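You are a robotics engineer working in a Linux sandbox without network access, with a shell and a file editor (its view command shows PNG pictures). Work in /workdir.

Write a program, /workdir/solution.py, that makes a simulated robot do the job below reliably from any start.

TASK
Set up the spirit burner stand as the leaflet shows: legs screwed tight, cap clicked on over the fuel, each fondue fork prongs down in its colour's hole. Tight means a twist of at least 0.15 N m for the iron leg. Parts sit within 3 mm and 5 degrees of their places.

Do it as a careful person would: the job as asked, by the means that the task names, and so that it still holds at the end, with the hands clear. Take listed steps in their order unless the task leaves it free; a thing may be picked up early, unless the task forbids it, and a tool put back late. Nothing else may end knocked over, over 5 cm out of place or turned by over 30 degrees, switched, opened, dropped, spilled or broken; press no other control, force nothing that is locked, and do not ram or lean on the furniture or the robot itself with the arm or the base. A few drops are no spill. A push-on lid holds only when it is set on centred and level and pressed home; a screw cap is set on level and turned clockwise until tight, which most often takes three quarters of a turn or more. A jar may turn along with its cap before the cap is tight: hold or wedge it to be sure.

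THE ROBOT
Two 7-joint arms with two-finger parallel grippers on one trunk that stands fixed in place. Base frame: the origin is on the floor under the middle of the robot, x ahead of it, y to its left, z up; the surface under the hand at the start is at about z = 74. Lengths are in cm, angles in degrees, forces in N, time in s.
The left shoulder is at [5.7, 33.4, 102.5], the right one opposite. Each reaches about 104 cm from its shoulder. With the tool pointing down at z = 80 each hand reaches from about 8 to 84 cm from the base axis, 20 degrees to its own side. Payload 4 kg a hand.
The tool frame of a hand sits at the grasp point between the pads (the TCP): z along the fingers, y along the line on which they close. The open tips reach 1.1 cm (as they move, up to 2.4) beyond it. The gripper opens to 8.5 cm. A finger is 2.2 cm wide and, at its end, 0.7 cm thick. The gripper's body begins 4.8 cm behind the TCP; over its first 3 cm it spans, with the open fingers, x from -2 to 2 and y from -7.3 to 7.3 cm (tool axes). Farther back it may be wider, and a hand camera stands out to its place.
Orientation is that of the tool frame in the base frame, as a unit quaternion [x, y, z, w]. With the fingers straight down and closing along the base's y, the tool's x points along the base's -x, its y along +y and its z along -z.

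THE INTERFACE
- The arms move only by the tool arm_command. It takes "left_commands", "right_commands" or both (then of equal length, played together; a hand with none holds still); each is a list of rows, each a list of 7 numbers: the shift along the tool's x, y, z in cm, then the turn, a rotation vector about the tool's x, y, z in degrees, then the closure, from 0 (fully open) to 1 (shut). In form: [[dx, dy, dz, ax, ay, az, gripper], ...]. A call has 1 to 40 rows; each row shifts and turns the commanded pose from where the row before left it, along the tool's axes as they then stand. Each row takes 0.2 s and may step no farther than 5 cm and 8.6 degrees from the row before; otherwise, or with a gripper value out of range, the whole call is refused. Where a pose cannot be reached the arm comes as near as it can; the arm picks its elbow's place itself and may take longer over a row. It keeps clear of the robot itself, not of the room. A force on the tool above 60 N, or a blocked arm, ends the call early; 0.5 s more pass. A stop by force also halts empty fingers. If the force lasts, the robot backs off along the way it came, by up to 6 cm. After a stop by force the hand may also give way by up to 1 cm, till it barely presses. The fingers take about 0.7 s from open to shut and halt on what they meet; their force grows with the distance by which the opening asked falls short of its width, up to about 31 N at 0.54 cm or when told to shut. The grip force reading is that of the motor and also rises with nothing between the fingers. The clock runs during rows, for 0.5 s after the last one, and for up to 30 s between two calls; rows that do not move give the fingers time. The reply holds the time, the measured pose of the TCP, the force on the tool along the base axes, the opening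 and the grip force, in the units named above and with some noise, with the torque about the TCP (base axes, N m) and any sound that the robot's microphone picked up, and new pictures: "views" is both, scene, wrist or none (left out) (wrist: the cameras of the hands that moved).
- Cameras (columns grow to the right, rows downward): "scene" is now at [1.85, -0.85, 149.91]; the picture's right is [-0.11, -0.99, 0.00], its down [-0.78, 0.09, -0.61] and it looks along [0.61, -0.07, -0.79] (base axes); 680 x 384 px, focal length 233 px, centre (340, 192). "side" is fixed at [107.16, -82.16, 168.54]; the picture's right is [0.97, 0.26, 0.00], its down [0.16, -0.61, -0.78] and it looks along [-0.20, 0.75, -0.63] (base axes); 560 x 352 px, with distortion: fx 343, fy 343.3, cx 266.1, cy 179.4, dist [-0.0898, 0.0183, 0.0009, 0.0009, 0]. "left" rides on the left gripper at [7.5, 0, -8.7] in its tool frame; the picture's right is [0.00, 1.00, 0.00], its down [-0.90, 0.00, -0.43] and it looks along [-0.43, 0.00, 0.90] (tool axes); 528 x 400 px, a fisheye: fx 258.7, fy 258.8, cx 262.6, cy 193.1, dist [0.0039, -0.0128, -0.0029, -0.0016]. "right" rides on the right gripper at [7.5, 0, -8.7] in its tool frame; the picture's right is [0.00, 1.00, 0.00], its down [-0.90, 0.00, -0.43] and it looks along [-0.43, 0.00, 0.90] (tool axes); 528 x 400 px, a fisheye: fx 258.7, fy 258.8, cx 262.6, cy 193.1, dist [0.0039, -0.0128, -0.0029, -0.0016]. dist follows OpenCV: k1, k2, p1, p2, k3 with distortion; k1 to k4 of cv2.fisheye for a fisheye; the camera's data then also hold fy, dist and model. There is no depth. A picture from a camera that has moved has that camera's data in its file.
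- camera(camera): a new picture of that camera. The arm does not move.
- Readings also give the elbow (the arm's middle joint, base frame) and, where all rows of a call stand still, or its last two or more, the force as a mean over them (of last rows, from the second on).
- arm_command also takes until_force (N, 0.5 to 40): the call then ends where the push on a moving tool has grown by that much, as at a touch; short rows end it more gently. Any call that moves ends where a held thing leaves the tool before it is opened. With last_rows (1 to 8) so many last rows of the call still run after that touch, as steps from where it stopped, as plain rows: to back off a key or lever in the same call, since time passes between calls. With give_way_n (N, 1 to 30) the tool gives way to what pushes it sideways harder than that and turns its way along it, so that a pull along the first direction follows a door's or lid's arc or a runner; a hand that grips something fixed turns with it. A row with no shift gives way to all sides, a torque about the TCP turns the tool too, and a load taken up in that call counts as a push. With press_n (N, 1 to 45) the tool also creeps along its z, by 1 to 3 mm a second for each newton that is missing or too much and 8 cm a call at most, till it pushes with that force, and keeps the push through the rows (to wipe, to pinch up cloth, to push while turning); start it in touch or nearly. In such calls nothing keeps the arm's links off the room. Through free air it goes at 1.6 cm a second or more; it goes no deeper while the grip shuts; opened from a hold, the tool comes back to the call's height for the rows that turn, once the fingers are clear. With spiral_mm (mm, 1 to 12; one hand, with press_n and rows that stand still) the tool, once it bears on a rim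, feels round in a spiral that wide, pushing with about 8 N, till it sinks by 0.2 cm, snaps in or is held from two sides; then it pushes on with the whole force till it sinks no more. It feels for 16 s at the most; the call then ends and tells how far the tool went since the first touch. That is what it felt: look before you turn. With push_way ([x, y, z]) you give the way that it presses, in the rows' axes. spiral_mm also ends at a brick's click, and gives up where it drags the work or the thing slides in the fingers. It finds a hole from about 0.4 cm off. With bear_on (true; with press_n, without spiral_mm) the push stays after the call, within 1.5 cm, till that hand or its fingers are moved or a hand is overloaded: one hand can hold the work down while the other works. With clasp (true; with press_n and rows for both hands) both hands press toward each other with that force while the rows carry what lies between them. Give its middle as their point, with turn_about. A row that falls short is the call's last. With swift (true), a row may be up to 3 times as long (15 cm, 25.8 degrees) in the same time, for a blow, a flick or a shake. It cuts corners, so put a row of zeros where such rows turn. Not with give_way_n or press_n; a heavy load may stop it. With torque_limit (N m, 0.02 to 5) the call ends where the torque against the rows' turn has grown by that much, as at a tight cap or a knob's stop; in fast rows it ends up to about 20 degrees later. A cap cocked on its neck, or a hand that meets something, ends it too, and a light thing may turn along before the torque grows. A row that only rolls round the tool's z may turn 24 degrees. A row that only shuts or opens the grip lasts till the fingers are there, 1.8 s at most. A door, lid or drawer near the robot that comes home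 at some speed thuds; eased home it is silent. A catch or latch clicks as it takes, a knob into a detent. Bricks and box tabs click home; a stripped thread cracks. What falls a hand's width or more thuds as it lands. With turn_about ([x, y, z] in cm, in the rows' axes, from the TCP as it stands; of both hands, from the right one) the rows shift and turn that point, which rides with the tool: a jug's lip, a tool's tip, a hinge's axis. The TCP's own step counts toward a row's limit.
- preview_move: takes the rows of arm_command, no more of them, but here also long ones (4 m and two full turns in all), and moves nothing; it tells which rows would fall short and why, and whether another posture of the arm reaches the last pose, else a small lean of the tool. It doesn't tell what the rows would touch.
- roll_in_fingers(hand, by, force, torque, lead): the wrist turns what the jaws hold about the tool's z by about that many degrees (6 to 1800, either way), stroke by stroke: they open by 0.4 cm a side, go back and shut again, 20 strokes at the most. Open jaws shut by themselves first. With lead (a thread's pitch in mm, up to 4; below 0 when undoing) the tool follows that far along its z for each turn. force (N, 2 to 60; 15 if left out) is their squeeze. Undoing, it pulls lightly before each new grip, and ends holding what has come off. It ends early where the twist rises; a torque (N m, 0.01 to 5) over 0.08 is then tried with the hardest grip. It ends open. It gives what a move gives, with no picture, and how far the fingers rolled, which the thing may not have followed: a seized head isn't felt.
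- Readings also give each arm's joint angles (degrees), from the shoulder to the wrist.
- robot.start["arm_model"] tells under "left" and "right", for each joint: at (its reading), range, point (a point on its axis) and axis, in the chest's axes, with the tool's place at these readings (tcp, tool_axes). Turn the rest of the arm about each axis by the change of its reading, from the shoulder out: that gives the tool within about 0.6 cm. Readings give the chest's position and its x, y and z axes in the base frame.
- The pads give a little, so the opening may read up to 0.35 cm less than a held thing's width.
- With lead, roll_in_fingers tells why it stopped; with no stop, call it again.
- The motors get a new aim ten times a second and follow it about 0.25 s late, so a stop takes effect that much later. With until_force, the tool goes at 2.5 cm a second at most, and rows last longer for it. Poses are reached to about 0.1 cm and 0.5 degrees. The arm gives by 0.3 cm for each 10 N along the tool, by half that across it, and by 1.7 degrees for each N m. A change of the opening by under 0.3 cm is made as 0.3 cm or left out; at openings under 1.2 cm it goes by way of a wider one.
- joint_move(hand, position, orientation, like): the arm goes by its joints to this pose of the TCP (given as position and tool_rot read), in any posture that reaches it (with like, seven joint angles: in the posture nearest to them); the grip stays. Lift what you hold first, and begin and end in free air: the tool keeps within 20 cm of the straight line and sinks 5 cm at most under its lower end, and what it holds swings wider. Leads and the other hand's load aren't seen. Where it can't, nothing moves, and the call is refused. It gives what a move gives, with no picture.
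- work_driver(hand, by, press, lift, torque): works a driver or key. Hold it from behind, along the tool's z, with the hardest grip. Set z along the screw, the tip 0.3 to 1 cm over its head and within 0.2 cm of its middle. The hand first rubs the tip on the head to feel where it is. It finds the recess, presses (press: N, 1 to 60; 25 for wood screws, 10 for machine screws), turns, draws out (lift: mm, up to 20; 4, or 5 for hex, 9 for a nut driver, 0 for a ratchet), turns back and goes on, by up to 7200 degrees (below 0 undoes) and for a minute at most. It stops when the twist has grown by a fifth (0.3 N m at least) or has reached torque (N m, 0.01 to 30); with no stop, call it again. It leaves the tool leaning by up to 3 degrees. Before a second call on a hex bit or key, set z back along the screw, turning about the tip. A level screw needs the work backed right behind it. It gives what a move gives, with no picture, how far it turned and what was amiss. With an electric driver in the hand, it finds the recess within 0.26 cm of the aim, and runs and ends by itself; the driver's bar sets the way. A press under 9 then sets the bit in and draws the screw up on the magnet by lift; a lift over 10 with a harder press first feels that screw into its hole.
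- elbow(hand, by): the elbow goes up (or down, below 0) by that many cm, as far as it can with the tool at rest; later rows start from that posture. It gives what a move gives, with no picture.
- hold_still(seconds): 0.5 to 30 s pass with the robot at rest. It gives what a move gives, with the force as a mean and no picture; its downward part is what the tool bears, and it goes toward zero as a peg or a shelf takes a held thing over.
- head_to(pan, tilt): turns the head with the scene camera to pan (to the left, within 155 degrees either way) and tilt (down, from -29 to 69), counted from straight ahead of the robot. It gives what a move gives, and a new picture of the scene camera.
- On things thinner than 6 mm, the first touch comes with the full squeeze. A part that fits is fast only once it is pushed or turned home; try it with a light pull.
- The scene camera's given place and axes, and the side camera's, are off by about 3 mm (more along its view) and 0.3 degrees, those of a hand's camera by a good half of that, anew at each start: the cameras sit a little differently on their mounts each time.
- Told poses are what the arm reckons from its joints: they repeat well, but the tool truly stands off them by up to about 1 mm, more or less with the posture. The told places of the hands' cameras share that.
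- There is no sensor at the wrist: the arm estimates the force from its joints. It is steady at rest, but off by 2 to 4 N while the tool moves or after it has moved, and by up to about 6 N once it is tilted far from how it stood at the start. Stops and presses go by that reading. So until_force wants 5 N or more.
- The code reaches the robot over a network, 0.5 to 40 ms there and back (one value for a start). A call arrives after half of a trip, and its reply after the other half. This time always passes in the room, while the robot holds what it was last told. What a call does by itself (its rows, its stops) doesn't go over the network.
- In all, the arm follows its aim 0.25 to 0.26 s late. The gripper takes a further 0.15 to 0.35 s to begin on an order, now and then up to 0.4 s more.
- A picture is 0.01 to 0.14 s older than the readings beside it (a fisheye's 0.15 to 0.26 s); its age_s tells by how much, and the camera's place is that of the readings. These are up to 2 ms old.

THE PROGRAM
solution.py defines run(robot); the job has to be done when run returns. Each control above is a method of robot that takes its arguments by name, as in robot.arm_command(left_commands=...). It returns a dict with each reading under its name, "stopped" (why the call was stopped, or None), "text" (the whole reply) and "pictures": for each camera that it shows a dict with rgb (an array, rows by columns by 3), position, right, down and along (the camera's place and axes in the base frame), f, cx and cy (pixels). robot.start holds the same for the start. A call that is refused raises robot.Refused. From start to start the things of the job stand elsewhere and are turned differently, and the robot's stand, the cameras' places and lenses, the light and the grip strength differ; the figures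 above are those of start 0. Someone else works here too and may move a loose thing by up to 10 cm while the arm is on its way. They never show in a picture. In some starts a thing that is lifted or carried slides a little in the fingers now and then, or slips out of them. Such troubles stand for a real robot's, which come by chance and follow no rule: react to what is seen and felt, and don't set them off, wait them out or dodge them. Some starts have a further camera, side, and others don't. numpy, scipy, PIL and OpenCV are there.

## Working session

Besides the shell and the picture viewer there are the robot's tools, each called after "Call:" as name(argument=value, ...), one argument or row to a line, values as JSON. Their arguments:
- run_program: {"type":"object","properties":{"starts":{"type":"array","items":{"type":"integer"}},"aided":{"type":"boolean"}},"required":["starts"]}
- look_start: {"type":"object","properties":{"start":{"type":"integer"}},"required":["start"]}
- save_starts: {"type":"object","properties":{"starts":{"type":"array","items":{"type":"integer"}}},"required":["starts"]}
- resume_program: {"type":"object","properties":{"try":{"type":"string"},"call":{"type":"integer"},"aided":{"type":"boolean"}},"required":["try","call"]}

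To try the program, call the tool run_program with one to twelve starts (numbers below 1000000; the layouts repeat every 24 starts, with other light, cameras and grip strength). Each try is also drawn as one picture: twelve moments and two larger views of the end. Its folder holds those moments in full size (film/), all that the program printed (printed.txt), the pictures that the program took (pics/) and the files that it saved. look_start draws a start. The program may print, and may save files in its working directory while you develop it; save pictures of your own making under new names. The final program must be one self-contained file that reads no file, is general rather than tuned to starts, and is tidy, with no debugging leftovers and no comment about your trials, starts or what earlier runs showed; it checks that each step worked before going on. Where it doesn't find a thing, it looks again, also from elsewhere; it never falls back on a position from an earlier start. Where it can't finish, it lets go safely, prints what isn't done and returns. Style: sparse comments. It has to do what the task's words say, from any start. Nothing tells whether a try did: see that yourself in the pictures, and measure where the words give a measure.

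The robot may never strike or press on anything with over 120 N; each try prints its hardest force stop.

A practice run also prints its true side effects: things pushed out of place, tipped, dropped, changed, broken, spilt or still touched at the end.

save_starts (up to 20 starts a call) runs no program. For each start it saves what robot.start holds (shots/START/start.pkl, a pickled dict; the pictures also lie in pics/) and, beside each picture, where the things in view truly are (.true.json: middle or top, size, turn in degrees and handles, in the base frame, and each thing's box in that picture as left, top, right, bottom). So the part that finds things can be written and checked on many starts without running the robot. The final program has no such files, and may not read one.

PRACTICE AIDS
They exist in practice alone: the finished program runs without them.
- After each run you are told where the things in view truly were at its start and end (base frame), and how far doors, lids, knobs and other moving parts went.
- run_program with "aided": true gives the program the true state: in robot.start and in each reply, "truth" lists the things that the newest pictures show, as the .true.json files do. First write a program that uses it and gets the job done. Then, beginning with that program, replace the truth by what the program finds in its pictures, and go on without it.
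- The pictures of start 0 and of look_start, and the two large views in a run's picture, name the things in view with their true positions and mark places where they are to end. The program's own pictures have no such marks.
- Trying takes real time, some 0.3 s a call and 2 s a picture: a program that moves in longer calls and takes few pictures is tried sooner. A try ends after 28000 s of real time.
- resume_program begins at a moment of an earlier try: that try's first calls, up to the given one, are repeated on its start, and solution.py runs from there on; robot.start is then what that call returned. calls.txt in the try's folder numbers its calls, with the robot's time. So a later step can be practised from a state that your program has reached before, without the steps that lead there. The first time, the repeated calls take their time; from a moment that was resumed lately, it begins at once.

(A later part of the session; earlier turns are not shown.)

Call:
run_program(
  starts=[272,273,274,275,276,277,278,279,280,281,282,283],
)

```text
start 272: the program ran to its end; ended at 1708 s after 898 calls; force stops 0; side effects: none; picture: runs/073_start272/film.png
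truly, at the start (base frame, cm): fondue board middle [49.3, 4.6, 77.5], turned -2.0 degrees; burner cup middle [72.5, 7.6, 75.2], turned -149.0 degrees; fuel tin middle [75.3, -11.8, 75.4], turned 151.0 degrees; pot ring middle [48.9, 36.0, 74.7], turned 78.0 degrees; small caquelon middle [79.9, 48.9, 77.4], turned 63.0 degrees; red dipping fork middle [55.7, -15.1, 76.1], turned -83.0 degrees; yellow dipping fork middle [56.2, -19.3, 76.1], turned -83.0 degrees; green dipping fork middle [56.7, -23.4, 76.1], turned -83.0 degrees; blue dipping fork middle [57.2, -27.6, 76.1], turned -83.0 degrees; iron leg middle [73.6, 25.6, 75.3], turned 108.0 degrees; iron leg middle [39.7, 20.4, 75.3], turned 154.0 degrees; iron leg middle [74.1, 15.9, 75.3], turned -7.0 degrees; burner cap middle [78.1, -31.2, 75.1], turned -49.0 degrees; fork rest middle [54.5, -21.6, 75.0], turned -83.0 degrees
truly, at the end (base frame, cm): fondue board middle [49.2, 4.7, 77.5], turned -2.0 degrees; burner cup middle [45.4, 4.8, 77.2], turned -165.0 degrees; fuel tin middle [45.4, 4.7, 77.8], turned -96.0 degrees; pot ring middle [45.5, 4.9, 85.3], turned 117.0 degrees; small caquelon middle [43.1, 2.3, 88.9], turned -132.0 degrees; red dipping fork middle [60.2, -1.4, 87.0], turned 117.0 degrees; yellow dipping fork middle [60.1, 1.7, 87.0], turned 27.0 degrees; green dipping fork middle [59.7, 5.7, 87.0], turned -32.0 degrees; blue dipping fork middle [59.9, 9.8, 87.0], turned -32.0 degrees; iron leg middle [45.7, 11.3, 80.7], turned 75.0 degrees; iron leg middle [39.8, 1.9, 80.7], turned 152.0 degrees; iron leg middle [50.9, 1.5, 80.7], turned 77.0 degrees; burner cap middle [45.4, 4.8, 78.5], turned 70.0 degrees
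138 s: the burner cup is not where it was
165 s: the burner cup is not where it was
202 s: the burner cup is not where it was
237 s: the burner cup has moved

start 273: the program ran to its end; ended at 1675 s after 956 calls; force stops 0; side effects: none; picture: runs/073_start273/film.png
truly, at the start (base frame, cm): fondue board middle [59.8, -1.0, 77.5], turned 19.0 degrees; burner cup middle [48.2, 22.4, 75.2], turned -25.0 degrees; fuel tin middle [34.2, 25.0, 75.4], turned -77.0 degrees; pot ring middle [74.5, -37.3, 74.7], turned 173.0 degrees; small caquelon middle [47.4, -41.5, 77.4], turned 92.0 degrees; red dipping fork middle [67.4, 18.1, 76.1], turned 87.0 degrees; yellow dipping fork middle [67.6, 22.3, 76.1], turned 87.0 degrees; green dipping fork middle [67.9, 26.5, 76.1], turned 87.0 degrees; blue dipping fork middle [68.1, 30.7, 76.1], turned 87.0 degrees; iron leg middle [84.4, 0.0, 75.3], turned 58.0 degrees; iron leg middle [62.4, -33.8, 75.3], turned 97.0 degrees; iron leg middle [63.2, -19.6, 75.3], turned 159.0 degrees; burner cap middle [58.1, 38.5, 75.1], turned -177.0 degrees; leaflet middle [31.6, -5.8, 87.3], turned 91.0 degrees; fork rest middle [69.8, 24.3, 75.0], turned 87.0 degrees
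truly, at the end (base frame, cm): fondue board middle [59.9, -1.0, 77.5], turned 19.0 degrees; burner cup middle [56.4, -2.3, 77.2], turned -40.0 degrees; fuel tin middle [56.3, -2.3, 77.8], turned -103.0 degrees; pot ring middle [56.3, -2.2, 85.3], turned 139.0 degrees; small caquelon middle [55.1, -5.7, 88.9], turned -110.0 degrees; red dipping fork middle [72.5, -2.7, 87.0], turned 125.0 degrees; yellow dipping fork middle [71.3, 0.2, 87.0], turned 66.0 degrees; green dipping fork middle [69.3, 3.8, 87.0], turned -10.0 degrees; blue dipping fork middle [67.9, 7.6, 87.0], turned -11.0 degrees; iron leg middle [62.6, -3.5, 80.7], turned -47.0 degrees; iron leg middle [54.2, 3.8, 80.7], turned 142.0 degrees; iron leg middle [52.2, -7.1, 80.7], turned -103.0 degrees; burner cap middle [56.4, -2.3, 78.5], turned 155.0 degrees
213 s: the burner cap has moved
542 s: the leg 2 slipped out of the fingers

start 274: the program ran to its end; ended at 1532 s after 817 calls; force stops 0; side effects: none; picture: runs/073_start274/film.png
truly, at the start (base frame, cm): fondue board middle [50.3, 3.4, 77.5], turned -115.0 degrees; burner cup middle [71.7, -27.7, 75.2], turned 24.0 degrees; fuel tin middle [79.3, -23.2, 75.4], turned -153.0 degrees; pot ring middle [57.6, 47.6, 74.7], turned -6.0 degrees; small caquelon middle [80.9, 42.4, 77.4], turned 85.0 degrees; red dipping fork middle [54.0, -17.5, 76.1], turned -85.0 degrees; yellow dipping fork middle [54.4, -21.7, 76.1], turned -85.0 degrees; green dipping fork middle [54.8, -25.9, 76.1], turned -85.0 degrees; blue dipping fork middle [55.2, -30.0, 76.1], turned -85.0 degrees; iron leg middle [72.7, 5.6, 75.3], turned 52.0 degrees; iron leg middle [52.0, 34.0, 75.3], turned 179.0 degrees; iron leg middle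 [71.9, 21.2, 75.3], turned -99.0 degrees; burner cap middle [62.2, -42.3, 75.1], turned -132.0 degrees; fork rest middle [52.6, -23.9, 75.0], turned -85.0 degrees
truly, at the end (base frame, cm): fondue board middle [50.4, 3.5, 77.5], turned -116.0 degrees; burner cup middle [52.0, 6.9, 77.2], turned 58.0 degrees; fuel tin middle [52.0, 7.0, 77.8], turned -80.0 degrees; pot ring middle [52.1, 6.9, 85.3], turned 4.0 degrees; small caquelon middle [50.5, 10.0, 88.9], turned 114.0 degrees; red dipping fork middle [40.8, -3.3, 87.0], turned 125.0 degrees; yellow dipping fork middle [44.3, -5.0, 87.0], turned 139.0 degrees; green dipping fork middle [47.0, -7.5, 87.0], turned -56.0 degrees; blue dipping fork middle [50.9, -9.4, 87.0], turned -41.0 degrees; iron leg middle [46.7, 3.3, 80.7], turned 104.0 degrees; iron leg middle [57.8, 4.1, 80.7], turned 177.0 degrees; iron leg middle [51.5, 13.3, 80.7], turned 92.0 degrees; burner cap middle [52.0, 6.9, 78.5], turned -82.0 degrees
532 s: the leg 2 has moved

start 275: the program ran to its end; ended at 1709 s after 916 calls; force stops 0; side effects: none; picture: runs/073_start275/film.png
truly, at the start (base frame, cm): fondue board middle [52.0, 9.5, 77.5], turned 162.0 degrees; burner cup middle [84.1, -13.0, 75.2], turned -133.0 degrees; fuel tin middle [49.1, -28.7, 75.4], turned -110.0 degrees; pot ring middle [47.5, 41.4, 74.7], turned -53.0 degrees; small caquelon middle [80.3, 59.3, 77.4], turned 114.0 degrees; red dipping fork middle [66.2, -7.5, 76.1], turned -90.0 degrees; yellow dipping fork middle [66.1, -11.7, 76.1], turned -90.0 degrees; green dipping fork middle [66.1, -15.9, 76.1], turned -90.0 degrees; blue dipping fork middle [66.1, -20.1, 76.1], turned -90.0 degrees; iron leg middle [66.2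, 40.8, 75.3], turned 81.0 degrees; iron leg middle [76.3, 24.2, 75.3], turned -157.0 degrees; iron leg middle [82.8, 40.9, 75.3], turned 155.0 degrees; burner cap middle [68.0, -33.1, 75.1], turned -137.0 degrees; fork rest middle [64.1, -13.8, 75.0], turned -90.0 degrees
truly, at the end (base frame, cm): fondue board middle [51.8, 9.5, 77.5], turned 163.0 degrees; burner cup middle [55.5, 8.3, 77.2], turned -134.0 degrees; fuel tin middle [55.5, 8.4, 77.8], turned -79.0 degrees; pot ring middle [55.4, 8.4, 85.3], turned 43.0 degrees; small caquelon middle [58.4, 10.2, 88.9], turned 32.0 degrees; red dipping fork middle [42.9, 18.0, 87.0], turned -47.0 degrees; yellow dipping fork middle [42.5, 14.9, 87.0], turned 133.0 degrees; green dipping fork middle [41.3, 11.2, 87.0], turned 133.0 degrees; blue dipping fork middle [39.4, 7.5, 87.0], turned 118.0 degrees; iron leg middle [53.5, 2.3, 80.7], turned 70.0 degrees; iron leg middle [61.6, 9.8, 80.7], turned 74.0 degrees; iron leg middle [51.1, 13.1, 80.7], turned 76.0 degrees; burner cap middle [55.5, 8.3, 78.5], turned -94.0 degrees
266 s: the burner cap has moved
1117 s: the caquelon has moved
1152 s: the caquelon has moved
1523 s: the blue fork slipped out of the fingers

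start 276: the program ran to its end; ended at 1750 s after 962 calls; force stops 0; side effects: none; picture: runs/073_start276/film.png
truly, at the start (base frame, cm): fondue board middle [61.3, 0.4, 77.5], turned 173.0 degrees; burner cup middle [48.8, 16.7, 75.2], turned -164.0 degrees; fuel tin middle [49.0, 25.7, 75.4], turned 101.0 degrees; pot ring middle [64.5, -40.6, 74.7], turned 89.0 degrees; small caquelon middle [37.7, -41.1, 77.4], turned 103.0 degrees; red dipping fork middle [70.6, 21.6, 76.1], turned 84.0 degrees; yellow dipping fork middle [71.1, 25.8, 76.1], turned 84.0 degrees; green dipping fork middle [71.6, 29.9, 76.1], turned 84.0 degrees; blue dipping fork middle [72.0, 34.1, 76.1], turned 84.0 degrees; iron leg middle [89.7, -21.3, 75.3], turned -4.0 degrees; iron leg middle [72.9, -20.7, 75.3], turned 138.0 degrees; iron leg middle [54.8, -17.5, 75.3], turned -105.0 degrees; burner cap middle [37.9, 24.9, 75.1], turned -122.0 degrees; leaflet middle [31.1, -4.5, 87.3], turned 90.0 degrees; fork rest middle [73.3, 27.6, 75.0], turned 84.0 degrees
truly, at the end (base frame, cm): fondue board middle [57.6, 1.1, 77.5], turned 173.0 degrees; burner cup middle [61.4, 0.7, 77.2], turned -170.0 degrees; fuel tin middle [61.4, 0.6, 77.8], turned 97.0 degrees; pot ring middle [61.3, 0.8, 85.3], turned 53.0 degrees; small caquelon middle [63.9, 3.3, 88.9], turned 43.0 degrees; red dipping fork middle [47.2, 7.9, 87.0], turned -37.0 degrees; yellow dipping fork middle [47.6, 4.7, 87.0], turned 128.0 degrees; green dipping fork middle [47.3, 0.1, 87.0], turned 69.0 degrees; blue dipping fork middle [46.6, -4.0, 87.0], turned 54.0 degrees; iron leg middle [56.2, 4.5, 80.7], turned -47.0 degrees; iron leg middle [67.2, 3.3, 80.7], turned -77.0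 degrees; iron leg middle [60.6, -5.6, 80.7], turned -75.0 degrees; burner cap middle [61.4, 0.7, 78.5], turned -158.0 degrees
1044 s: the pot ring has moved
1066 s: the pot ring has moved

start 277: the program ran to its end; ended at 1706 s after 944 calls; force stops 0; side effects: none; picture: runs/073_start277/film.png
truly, at the start (base frame, cm): fondue board middle [62.5, -0.9, 77.5], turned 87.0 degrees; burner cup middle [41.2, 29.8, 75.2], turned 167.0 degrees; fuel tin middle [75.5, 40.8, 75.4], turned -117.0 degrees; pot ring middle [79.4, -40.6, 74.7], turned -67.0 degrees; small caquelon middle [41.5, -39.5, 77.4], turned 84.0 degrees; red dipping fork middle [68.3, 17.7, 76.1], turned 89.0 degrees; yellow dipping fork middle [68.4, 21.9, 76.1], turned 89.0 degrees; green dipping fork middle [68.4, 26.1, 76.1], turned 89.0 degrees; blue dipping fork middle [68.5, 30.3, 76.1], turned 89.0 degrees; iron leg middle [85.6, -4.9, 75.3], turned -52.0 degrees; iron leg middle [75.1, -24.1, 75.3], turned -135.0 degrees; iron leg middle [56.9, -24.0, 75.3], turned -12.0 degrees; burner cap middle [46.2, -2.2, 75.1], turned -125.0 degrees; leaflet middle [31.1, -4.5, 87.3], turned 90.0 degrees; fork rest middle [70.4, 24.0, 75.0], turned 89.0 degrees
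truly, at the end (base frame, cm): fondue board middle [62.3, -1.0, 77.5], turned 86.0 degrees; burner cup middle [62.0, -4.7, 77.2], turned 148.0 degrees; fuel tin middle [61.9, -4.8, 77.8], turned -164.0 degrees; pot ring middle [62.0, -4.6, 85.3], turned -34.0 degrees; small caquelon middle [64.6, -7.2, 88.9], turned -44.0 degrees; red dipping fork middle [69.8, 9.6, 87.0], turned 116.0 degrees; yellow dipping fork middle [65.6, 9.9, 87.0], turned 117.0 degrees; green dipping fork middle [61.5, 10.1, 87.0], turned 116.0 degrees; blue dipping fork middle [57.5, 10.4, 87.0], turned 116.0 degrees; iron leg middle [65.6, 0.6, 80.7], turned -108.0 degrees; iron leg middle [64.8, -10.5, 80.7], turned -90.0 degrees; iron leg middle [55.6, -4.2, 80.7], turned -73.0 degrees; burner cap middle [62.0, -4.7, 78.5], turned -143.0 degrees

start 278: the program ran to its end; ended at 1710 s after 926 calls; force stops 0; side effects: none; picture: runs/073_start278/film.png
truly, at the start (base frame, cm): fondue board middle [52.4, 1.9, 77.5], turned -82.0 degrees; burner cup middle [74.9, -7.6, 75.2], turned -117.0 degrees; fuel tin middle [71.6, -20.1, 75.4], turned -73.0 degrees; pot ring middle [47.4, 36.9, 74.7], turned -154.0 degrees; small caquelon middle [83.0, 41.2, 77.4], turned -87.0 degrees; red dipping fork middle [55.6, -18.4, 76.1], turned -99.0 degrees; yellow dipping fork middle [55.0, -22.6, 76.1], turned -99.0 degrees; green dipping fork middle [54.3, -26.7, 76.1], turned -99.0 degrees; blue dipping fork middle [53.7, -30.9, 76.1], turned -99.0 degrees; iron leg middle [39.2, 21.9, 75.3], turned -29.0 degrees; iron leg middle [67.9, 13.9, 75.3], turned -102.0 degrees; iron leg middle [70.5, 3.4, 75.3], turned 25.0 degrees; burner cap middle [79.6, -33.4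, 75.1], turned -138.0 degrees; fork rest middle [52.7, -24.3, 75.0], turned -99.0 degrees
truly, at the end (base frame, cm): fondue board middle [52.4, 2.0, 77.5], turned -83.0 degrees; burner cup middle [51.9, 5.6, 77.2], turned -54.0 degrees; fuel tin middle [52.0, 5.6, 77.8], turned -48.0 degrees; pot ring middle [51.9, 5.7, 85.3], turned -83.0 degrees; small caquelon middle [49.1, 7.6, 88.9], turned 148.0 degrees; red dipping fork middle [47.4, -9.8, 87.0], turned 127.0 degrees; yellow dipping fork middle [52.3, -9.3, 87.0], turned -38.0 degrees; green dipping fork middle [55.6, -8.9, 87.0], turned -22.0 degrees; blue dipping fork middle [59.7, -8.5, 87.0], turned -8.0 degrees; iron leg middle [48.0, 10.8, 80.7], turned 56.0 degrees; iron leg middle [49.5, -0.2, 80.7], turned -103.0 degrees; burner cap middle [51.9, 5.6, 78.5], turned -40.0 degrees

start 279: the program ran to its end; ended at 1421 s after 761 calls; force stops 0; side effects: none; picture: runs/073_start279/film.png
truly, at the start (base frame, cm): fondue board middle [45.9, 2.6, 77.5], turned -60.0 degrees; burner cup middle [66.1, -11.6, 75.2], turned -178.0 degrees; fuel tin middle [74.9, -32.2, 75.4], turned -68.0 degrees; pot ring middle [48.4, 41.8, 74.7], turned 84.0 degrees; small caquelon middle [77.1, 43.2, 77.4], turned -70.0 degrees; red dipping fork middle [60.6, -19.5, 76.1], turned -98.0 degrees; yellow dipping fork middle [59.9, -23.6, 76.1], turned -98.0 degrees; green dipping fork middle [59.3, -27.8, 76.1], turned -98.0 degrees; blue dipping fork middle [58.7, -32.0, 76.1], turned -98.0 degrees; iron leg middle [79.1, 21.6, 75.3], turned 84.0 degrees; iron leg middle [38.8, 25.7, 75.3], turned -100.0 degrees; iron leg middle [49.1, 26.2, 75.3], turned 164.0 degrees; burner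 cap middle [53.4, -40.4, 75.1], turned 176.0 degrees; fork rest middle [57.7, -25.4, 75.0], turned -98.0 degrees
truly, at the end (base frame, cm): fondue board middle [45.9, 2.8, 77.5], turned -59.0 degrees; burner cup middle [44.0, 6.0, 77.2], turned -144.0 degrees; fuel tin middle [44.0, 6.1, 77.8], turned -4.0 degrees; pot ring middle [44.0, 6.0, 85.3], turned 61.0 degrees; small caquelon middle [40.4, 6.6, 88.9], turned 170.0 degrees; red dipping fork middle [46.8, -9.5, 87.0], turned 91.0 degrees; yellow dipping fork middle [49.4, -8.0, 87.0], turned -30.0 degrees; green dipping fork middle [52.7, -6.1, 87.0], turned -29.0 degrees; blue dipping fork middle [56.5, -4.0, 87.0], turned -15.0 degrees; iron leg middle [44.1, -0.4, 80.7], turned 79.0 degrees; iron leg middle [49.5, 9.3, 80.7], turned -160.0 degrees; iron leg middle [38.4, 9.2, 80.7], turned 155.0 degrees; burner cap middle [44.0, 6.0, 78.5], turned -135.0 degrees
109 s: the burner cup has moved

start 280: the program ran to its end; ended at 1479 s after 787 calls; force stops 0; side effects: none; picture: runs/073_start280/film.png
truly, at the start (base frame, cm): fondue board middle [53.1, 0.7, 77.5], turned 97.0 degrees; burner cup middle [70.5, -10.1, 75.2], turned -39.0 degrees; fuel tin middle [83.6, -29.1, 75.4], turned -75.0 degrees; pot ring middle [45.7, 43.9, 74.7], turned 41.0 degrees; small caquelon middle [80.5, 40.0, 77.4], turned 173.0 degrees; red dipping fork middle [58.9, -19.0, 76.1], turned -86.0 degrees; yellow dipping fork middle [59.1, -23.2, 76.1], turned -86.0 degrees; green dipping fork middle [59.4, -27.3, 76.1], turned -86.0 degrees; blue dipping fork middle [59.6, -31.5, 76.1], turned -86.0 degrees; iron leg middle [57.0, 21.2, 75.3], turned 59.0 degrees; iron leg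 middle [71.3, 5.6, 75.3], turned 168.0 degrees; iron leg middle [39.0, 22.0, 75.3], turned 129.0 degrees; burner cap middle [77.9, -42.5, 75.1], turned 26.0 degrees; fork rest middle [57.3, -25.4, 75.0], turned -86.0 degrees
truly, at the end (base frame, cm): fondue board middle [53.1, 0.6, 77.5], turned 97.0 degrees; burner cup middle [53.5, -3.2, 77.2], turned -14.0 degrees; fuel tin middle [53.4, -3.1, 77.8], turned 43.0 degrees; pot ring middle [53.5, -3.1, 85.3], turned 97.0 degrees; small caquelon middle [56.4, -5.2, 88.9], turned -35.0 degrees; red dipping fork middle [58.5, 12.4, 87.0], turned 127.0 degrees; yellow dipping fork middle [54.3, 11.8, 87.0], turned 126.0 degrees; green dipping fork middle [50.5, 11.4, 87.0], turned 127.0 degrees; blue dipping fork middle [46.4, 10.9, 87.0], turned 127.0 degrees; iron leg middle [56.1, 2.8, 80.7], turned 83.0 degrees; iron leg middle [47.2, -3.8, 80.7], turned 47.0 degrees; burner cap middle [53.5, -3.2, 78.5], turned 35.0 degrees
216 s: no way is found to bring the burner cap to its place

start 281: the program ran to its end; ended at 1740 s after 966 calls; force stops 0; side effects: none; picture: runs/073_start281/film.png
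truly, at the start (base frame, cm): fondue board middle [64.5, -9.2, 77.5], turned 90.0 degrees; burner cup middle [52.2, 36.8, 75.2], turned -118.0 degrees; fuel tin middle [70.1, 33.5, 75.4], turned 107.0 degrees; pot ring middle [65.3, -33.2, 74.7], turned -177.0 degrees; small caquelon middle [48.9, -40.1, 77.4], turned -90.0 degrees; red dipping fork middle [69.0, 12.9, 76.1], turned 87.0 degrees; yellow dipping fork middle [69.2, 17.1, 76.1], turned 87.0 degrees; green dipping fork middle [69.4, 21.3, 76.1], turned 87.0 degrees; blue dipping fork middle [69.6, 25.5, 76.1], turned 87.0 degrees; iron leg middle [81.3, 3.4, 75.3], turned 74.0 degrees; iron leg middle [83.3, -26.5, 75.3], turned -59.0 degrees; iron leg middle [50.0, -12.6, 75.3], turned 78.0 degrees; burner cap middle [29.6, 22.8, 75.1], turned -19.0 degrees; leaflet middle [35.7, -3.9, 87.3], turned 87.0 degrees
truly, at the end (base frame, cm): fondue board middle [64.2, -9.6, 77.5], turned 88.0 degrees; burner cup middle [64.0, -13.4, 77.2], turned 114.0 degrees; fuel tin middle [64.0, -13.4, 77.8], turned 129.0 degrees; pot ring middle [64.1, -13.3, 85.3], turned -152.0 degrees; small caquelon middle [66.7, -15.7, 88.9], turned -42.0 degrees; red dipping fork middle [70.7, 0.4, 87.0], turned 13.0 degrees; yellow dipping fork middle [67.1, 0.8, 87.0], turned 57.0 degrees; green dipping fork middle [62.5, 0.6, 87.0], turned -1.0 degrees; blue dipping fork middle [58.5, 0.9, 87.0], turned -2.0 degrees; iron leg middle [67.0, -19.0, 80.7], turned 9.0 degrees; iron leg middle [67.4, -7.9, 80.7], turned 19.0 degrees; iron leg middle [57.6, -13.1, 80.7], turned 76.0 degrees; burner cap middle [64.0, -13.4, 78.5], turned -37.0 degrees

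start 282: the program ran to its end; ended at 1584 s after 905 calls; force stops 0; side effects: none; picture: runs/073_start282/film.png
truly, at the start (base frame, cm): fondue board middle [53.8, -2.4, 77.5], turned 128.0 degrees; burner cup middle [74.8, -45.2, 75.2], turned -95.0 degrees; fuel tin middle [87.6, -35.7, 75.4], turned -123.0 degrees; pot ring middle [57.3, 39.5, 74.7], turned 27.0 degrees; small caquelon middle [83.0, 40.4, 77.4], turned -19.0 degrees; red dipping fork middle [65.8, -23.1, 76.1], turned -89.0 degrees; yellow dipping fork middle [65.9, -27.3, 76.1], turned -89.0 degrees; green dipping fork middle [66.0, -31.5, 76.1], turned -89.0 degrees; blue dipping fork middle [66.0, -35.7, 76.1], turned -89.0 degrees; iron leg middle [76.3, 17.4, 75.3], turned 109.0 degrees; iron leg middle [61.0, 18.9, 75.3], turned -168.0 degrees; iron leg middle [76.8, -4.0, 75.3], turned 35.0 degrees; burner cap middle [63.3, -43.5, 75.1], turned 65.0 degrees; fork rest middle [63.9, -29.4, 75.0], turned -89.0 degrees
truly, at the end (base frame, cm): fondue board middle [53.7, -2.2, 77.5], turned 128.0 degrees; burner cup middle [56.1, -5.1, 77.2], turned -41.0 degrees; fuel tin middle [56.1, -5.0, 77.8], turned -72.0 degrees; pot ring middle [56.0, -5.2, 85.3], turned -112.0 degrees; small caquelon middle [59.5, -5.2, 88.9], turned -1.0 degrees; red dipping fork middle [52.1, 10.5, 87.0], turned -23.0 degrees; yellow dipping fork middle [49.2, 7.5, 87.0], turned 98.0 degrees; green dipping fork middle [45.7, 5.6, 87.0], turned 158.0 degrees; blue dipping fork middle [42.2, 3.1, 87.0], turned -171.0 degrees; iron leg middle [51.0, -9.1, 80.7], turned 73.0 degrees; iron leg middle [62.0, -7.5, 80.7], turned 163.0 degrees; iron leg middle [55.1, 1.2, 80.7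], turned 78.0 degrees; burner cap middle [56.1, -5.1, 78.5], turned 103.0 degrees

start 283: the program ran to its end; ended at 1799 s after 990 calls; force stops 0; side effects: none; picture: runs/073_start283/film.png
truly, at the start (base frame, cm): fondue board middle [61.6, -3.3, 77.5], turned 39.0 degrees; burner cup middle [48.4, 19.5, 75.2], turned -145.0 degrees; fuel tin middle [48.0, 30.5, 75.4], turned 8.0 degrees; pot ring middle [76.7, -44.7, 74.7], turned -46.0 degrees; small caquelon middle [50.1, -41.6, 77.4], turned 81.0 degrees; red dipping fork middle [67.3, 21.4, 76.1], turned 78.0 degrees; yellow dipping fork middle [68.2, 25.5, 76.1], turned 78.0 degrees; green dipping fork middle [69.0, 29.6, 76.1], turned 78.0 degrees; blue dipping fork middle [69.8, 33.7, 76.1], turned 78.0 degrees; iron leg middle [84.1, -10.3, 75.3], turned 33.0 degrees; iron leg middle [69.6, -25.3, 75.3], turned -44.0 degrees; iron leg middle [51.4, -23.6, 78.7], turned 77.0 degrees; burner cap middle [38.4, 26.8, 75.1], turned -165.0 degrees; leaflet middle [33.2, -3.5, 87.3], turned 91.0 degrees; fork rest middle [70.5, 27.1, 75.0], turned 78.0 degrees
truly, at the end (base frame, cm): fondue board middle [61.4, -3.4, 77.5], turned 38.0 degrees; burner cup middle [58.4, -5.7, 77.2], turned -135.0 degrees; fuel tin middle [58.3, -5.7, 77.8], turned -6.0 degrees; pot ring middle [58.5, -5.7, 85.3], turned 38.0 degrees; small caquelon middle [58.5, -9.3, 88.9], turned -92.0 degrees; red dipping fork middle [73.7, -2.1, 87.0], turned 8.0 degrees; yellow dipping fork middle [71.2, 1.1, 87.0], turned 9.0 degrees; green dipping fork middle [68.8, 4.2, 87.0], turned 9.0 degrees; blue dipping fork middle [66.3, 7.4, 87.0], turned 9.0 degrees; iron leg middle [56.1, -11.7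, 80.7], turned 43.0 degrees; iron leg middle [64.8, -4.8, 80.7], turned -22.0 degrees; iron leg middle [54.5, -0.7, 80.7], turned 103.0 degrees; burner cap middle [58.4, -5.7, 78.5], turned 160.0 degrees
151 s: the burner cup slipped out of the fingers
824 s: the leg 3 slipped out of the fingers
```

```bash
cd /workdir && python chk.py <<'EOF'
272 49.2 4.7 -2 45.5 4.9 117 43.1 2.3 -132 60.2 -1.4 60.1 1.7 59.7 5.7 59.9 9.8
273 59.9 -1.0 19 56.3 -2.2 139 55.1 -5.7 -110 72.5 -2.7 71.3 0.2 69.3 3.8 67.9 7.6
274 50.4 3.5 -116 52.1 6.9 4 50.5 10.0 114 40.8 -3.3 44.3 -5.0 47.0 -7.5 50.9 -9.4
275 51.8 9.5 163 55.4 8.4 43 58.4 10.2 32 42.9 18.0 42.5 14.9 41.3 11.2 39.4 7.5
276 57.6 1.1 173 61.3 0.8 53 63.9 3.3 43 47.2 7.9 47.6 4.7 47.3 0.1 46.6 -4.0
277 62.3 -1.0 86 62.0 -4.6 -34 64.6 -7.2 -44 69.8 9.6 65.6 9.9 61.5 10.1 57.5 10.4
278 52.4 2.0 -83 51.9 5.7 -83 49.1 7.6 148 47.4 -9.8 52.3 -9.3 55.6 -8.9 59.7 -8.5
279 45.9 2.8 -59 44.0 6.0 61 40.4 6.6 170 46.8 -9.5 49.4 -8.0 52.7 -6.1 56.5 -4.0
280 53.1 0.6 97 53.5 -3.1 97 56.4 -5.2 -35 58.5 12.4 54.3 11.8 50.5 11.4 46.4 10.9
281 64.2 -9.6 88 64.1 -13.3 -152 66.7 -15.7 -42 70.7 0.4 67.1 0.8 62.5 0.6 58.5 0.9
282 53.7 -2.2 128 56.0 -5.2 -112 59.5 -5.2 -1 52.1 10.5 49.2 7.5 45.7 5.6 42.2 3.1
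283 61.4 -3.4 38 58.5 -5.7 38 58.5 -9.3 -92 73.7 -2.1 71.2 1.1 68.8 4.2 66.3 7.4
EOF
grep -n "rays" solution.py; grep -n "def rays" -A 14 solution.py; cat chk.py; ls runs/073_start272/pics | grep png | awk -F_ '$1<=130' | tr '\n' ' '
```

```text
272 ring 0.08 -1 pot 0.05 +0 forks off axis [0.5 0.7 0.7 0.6]
273 ring 0.06 +0 pot 0.25 +1 forks off axis [0.7 0.7 0.6 0.6]
274 ring 0.06 +0 pot 0.14 +0 forks off axis [0.6 0.5 0.7 0.6]
275 ring 0.01 +0 pot 0.09 -1 forks off axis [0.5 0.5 0.6 0.7]
276 ring 0.16 +0 pot 0.31 +0 forks off axis [0.7 0.5 0.7 0.6]
277 ring 0.15 +0 pot 0.10 +0 forks off axis [0.8 0.6 0.5 0.5]
278 ring 0.05 +0 pot 0.10 +1 forks off axis [0.5 0.7 0.5 0.6]
279 ring 0.03 +0 pot 0.17 -1 forks off axis [0.5 0.6 0.8 0.7]
280 ring 0.06 +0 pot 0.10 -2 forks off axis [0.9 0.6 0.8 0.7]
281 ring 0.06 +0 pot 0.08 +0 forks off axis [0.5 0.6 0.6 0.5]
282 ring 0.05 +0 pot 0.04 +1 forks off axis [0.6 0.5 0.6 0.5]
283 ring 0.06 +0 pot 0.23 +0 forks off axis [0.6 0.6 0.6 0.6]
224:    def rays(self, pixels):
274:    return np.hstack(np.broadcast_arrays(np.asarray(points, float), tangent, outward, *np.resize(tone, (3, 3))))
1468:        """Postures along the way, the closer together the less room there is: a long swing strays."""
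224:    def rays(self, pixels):
225-        off = (np.asarray(pixels, float) - self.centre) / self.focal
226-        if self.lens is None:
227-            return unit(np.concatenate([off, np.ones_like(off[..., :1])], -1)) @ self.pose.R.T
228-        angle = radius = norm(off)[..., None] + 1e-9
229-        for _ in range(8):
230-            angle = angle * radius / self.bent(angle)
231-        return np.concatenate([off / radius * np.sin(angle), np.cos(angle)], -1) @ self.pose.R.T
232-
233-    def sample(self, image, pixels):
234-        grid = np.clip(pixels, -9, 9999).astype(np.float32)
235-        shape, count = grid.shape[:-1], grid.size // 2
236-        grid = np.resize(grid, (count // 256 + 1, 256, 2))
237-        values = cv2.remap(image, grid, None, cv2.INTER_LINEAR).reshape(-1, *image.shape[2:])
238-        return values[:count].reshape(shape + image.shape[2:])
import numpy as np,sys
def chk(rows):
    for r in rows.strip().split('\n'):
        v=list(map(float,r.split()));n,bx,by,yaw,rx,ry,ryaw,px,py,pyaw=v[:10];F=np.array(v[10:]).reshape(4,2)
        c,s=np.cos(np.radians(yaw)),np.sin(np.radians(yaw));R=np.array([[c,-s],[s,c]]);o=np.array([bx,by])-R@[3.75,0]
        pot=np.array([px,py])-3.45*np.array([np.cos(np.radians(pyaw)),np.sin(np.radians(pyaw))])
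        off=[np.linalg.norm(f-o-R@[14.5,4*i-6]) for i,f in enumerate(F)]
        print(int(n),'ring %.2f %+.0f pot %.2f %+.0f'%(np.linalg.norm([rx,ry]-o),(ryaw-yaw+60)%120-60,np.linalg.norm(pot-o),(pyaw-yaw-230+180)%360-180),'forks off axis',np.round(off,1))
chk(sys.stdin.read())
000_left.png 000_right.png 000_scene.png 000_side.png 003_left.png 006_right.png 015_scene.png 016_scene.png 018_left.png 020_right.png 021_scene.png 022_scene.png 023_scene.png 024_scene.png 029_right.png 033_right.png 036_right.png 040_right.png 043_right.png 048_right.png 052_right.png 060_left.png 065_left.png 070_left.png 074_left.png 078_left.png 082_scene.png 083_scene.png 084_scene.png 085_scene.png 086_scene.png 087_scene.png 090_left.png 096_left.png 100_left.png 105_left.png 111_scene.png 112_scene.png 116_left.png 121_left.png 127_scene.png 128_scene.png 
```

View /workdir/runs/073_start280/film.png

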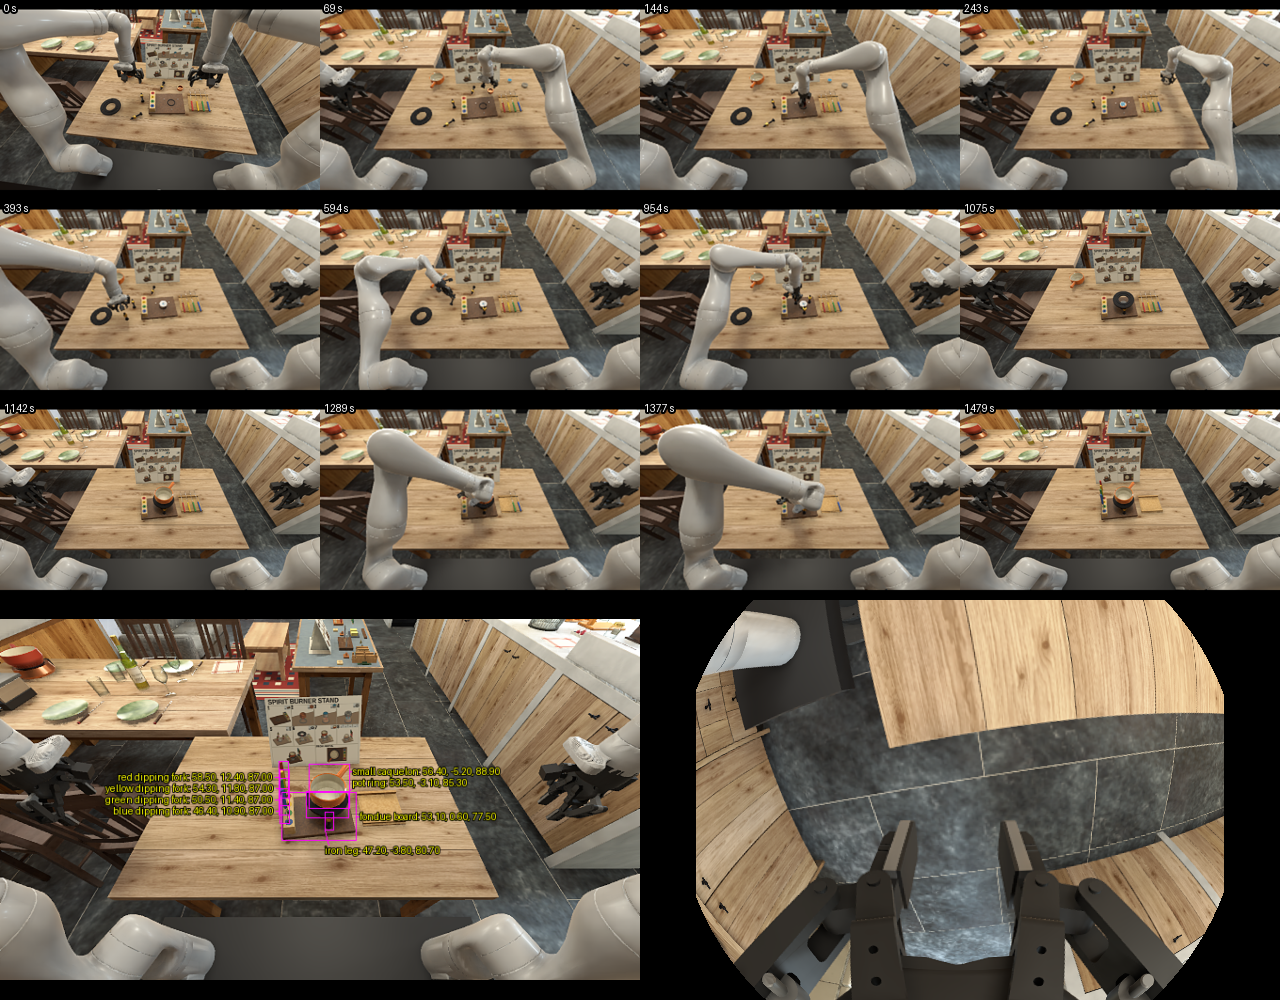

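```bash
cd /workdir && P=runs/073_start272/pics; python mont.py v/a.png 4 0.6 $P/029_right.png $P/033_right.png $P/036_right.png $P/040_right.png $P/043_right.png $P/048_right.png $P/052_right.png $P/060_left.png $P/065_left.png $P/070_left.png $P/074_left.png $P/078_left.png $P/090_left.png $P/096_left.png $P/100_left.png $P/105_left.png $P/116_left.png $P/121_left.png $(ls $P/*.png | awk -F/ '{n=$NF+0; if (n>=129 && n<=175 && $NF !~ /scene/) print}' | head -6); cat src/j_finder.py
```

```text
class Finder:
    """Moves the head and the hands so as to see things."""

    def __init__(self, link, world, arms, sight, chooser):
        self.link, self.world, self.arms, self.sight, self.chooser = link, world, arms, sight, chooser

    def head_view(self, pan=0, tilt=52):
        for arm in self.arms:
            arm.park()
        self.link.call("head_to", pan=pan, tilt=tilt)
        return View(self.link.call("camera", camera="scene")["pictures"]["scene"])

    def view_from(self, arm, joints):
        arm.other.park()
        if arm.opening < 8.45:
            arm.grip(8.5)
        arm.travel(joints)
        return arm.look()

    def inspect(self, thing, looks=2, reach=13):
        """Looks at the thing's place from close by; tells whether it is there."""
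        used = []
        for _ in range(looks):
            arm, joints = self.chooser.viewpoint(thing, used)
            if arm is None:
                break
            view = self.view_from(arm, joints)
            used.append(view.pose.p)
            if self.sight.locate(thing, view, reach):
                return True
        return False

    def wide_views(self):
        """Views of the table, first by the head and then by the hands."""
        for pan, tilt in ((0, 52), (25, 48), (-25, 48)):
            yield self.head_view(pan, tilt)
        for x, y in ((50, 42), (78, 38), (78, 0), (52, 0), (50, -42), (78, -38)):
            tools = [aimed_at(vec(x, y, TABLE), 42, yaw, tilt) for yaw in range(0, 360, 30) for tilt in (-25, -5, 15)]
            arm, joints = self.chooser.best_posture(tools, [between(tool.R @ MOUNT.z, -UP) / 15 for tool in tools])
            if arm is not None:
                yield self.view_from(arm, joints)

    def confirm(self, thing):
        """Checks the thing's supposed places one after the other."""
        guesses = ([thing.pose] if thing.pose is not None else []) + thing.hints
        thing.hints = []
        for guess in guesses:
            self.world.put(thing, guess)
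            if self.inspect(thing):
                return True
            thing.refuted.append(guess)
        thing.pose = None
        return False

    def seek(self, thing):
        """Looks all over the table for a thing; tells whether it is found."""
        for least in (0.55, 0.4):
            thing.refuted = []
            for view in self.wide_views():
                self.sight.survey(view, [thing], least)
                if self.confirm(thing):
                    return True
        return False

    def find(self, thing):
        if not (thing.sure or self.confirm(thing) or self.seek(thing)):
            raise Failed(f"the {thing.name} is nowhere to be seen")

    def find_leaflet(self):
        """Looks with the hands too unless the head sees it plainly; takes the sighting that the views bear out best."""
        leaflet, views, found = self.world.leaflet, [], []
        for view in self.wide_views():
            views.append(view)
            found.append(self.sight.leaflet_in(view))
            if found[-1][0] > PLAIN and view.tool is None:
                break
        scores = [score * self.sight.fit(leaflet, views, pose, leaflet.slack, NARROW).score for score, pose in found]
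        leaflet.pose = found[np.argmax(scores)][1]

    def refresh(self):
        """Looks over the table, closely at whatever is not where it was, and everywhere for what is missing."""
        view = self.head_view()
        score, pose = self.sight.leaflet_in(view)
        if score > PLAIN:
            self.world.leaflet.pose = pose
        self.sight.survey(view)
        unsure = [thing for thing in self.world.known([self.world.leaflet, self.world.rest]) if not thing.sure]
        for thing in sorted(unsure, key=lambda thing: thing.centre[1]):
            self.confirm(thing)
        for thing in [self.world.board, *self.world.parts]:
            if thing.pose is None:
                self.seek(thing)
```

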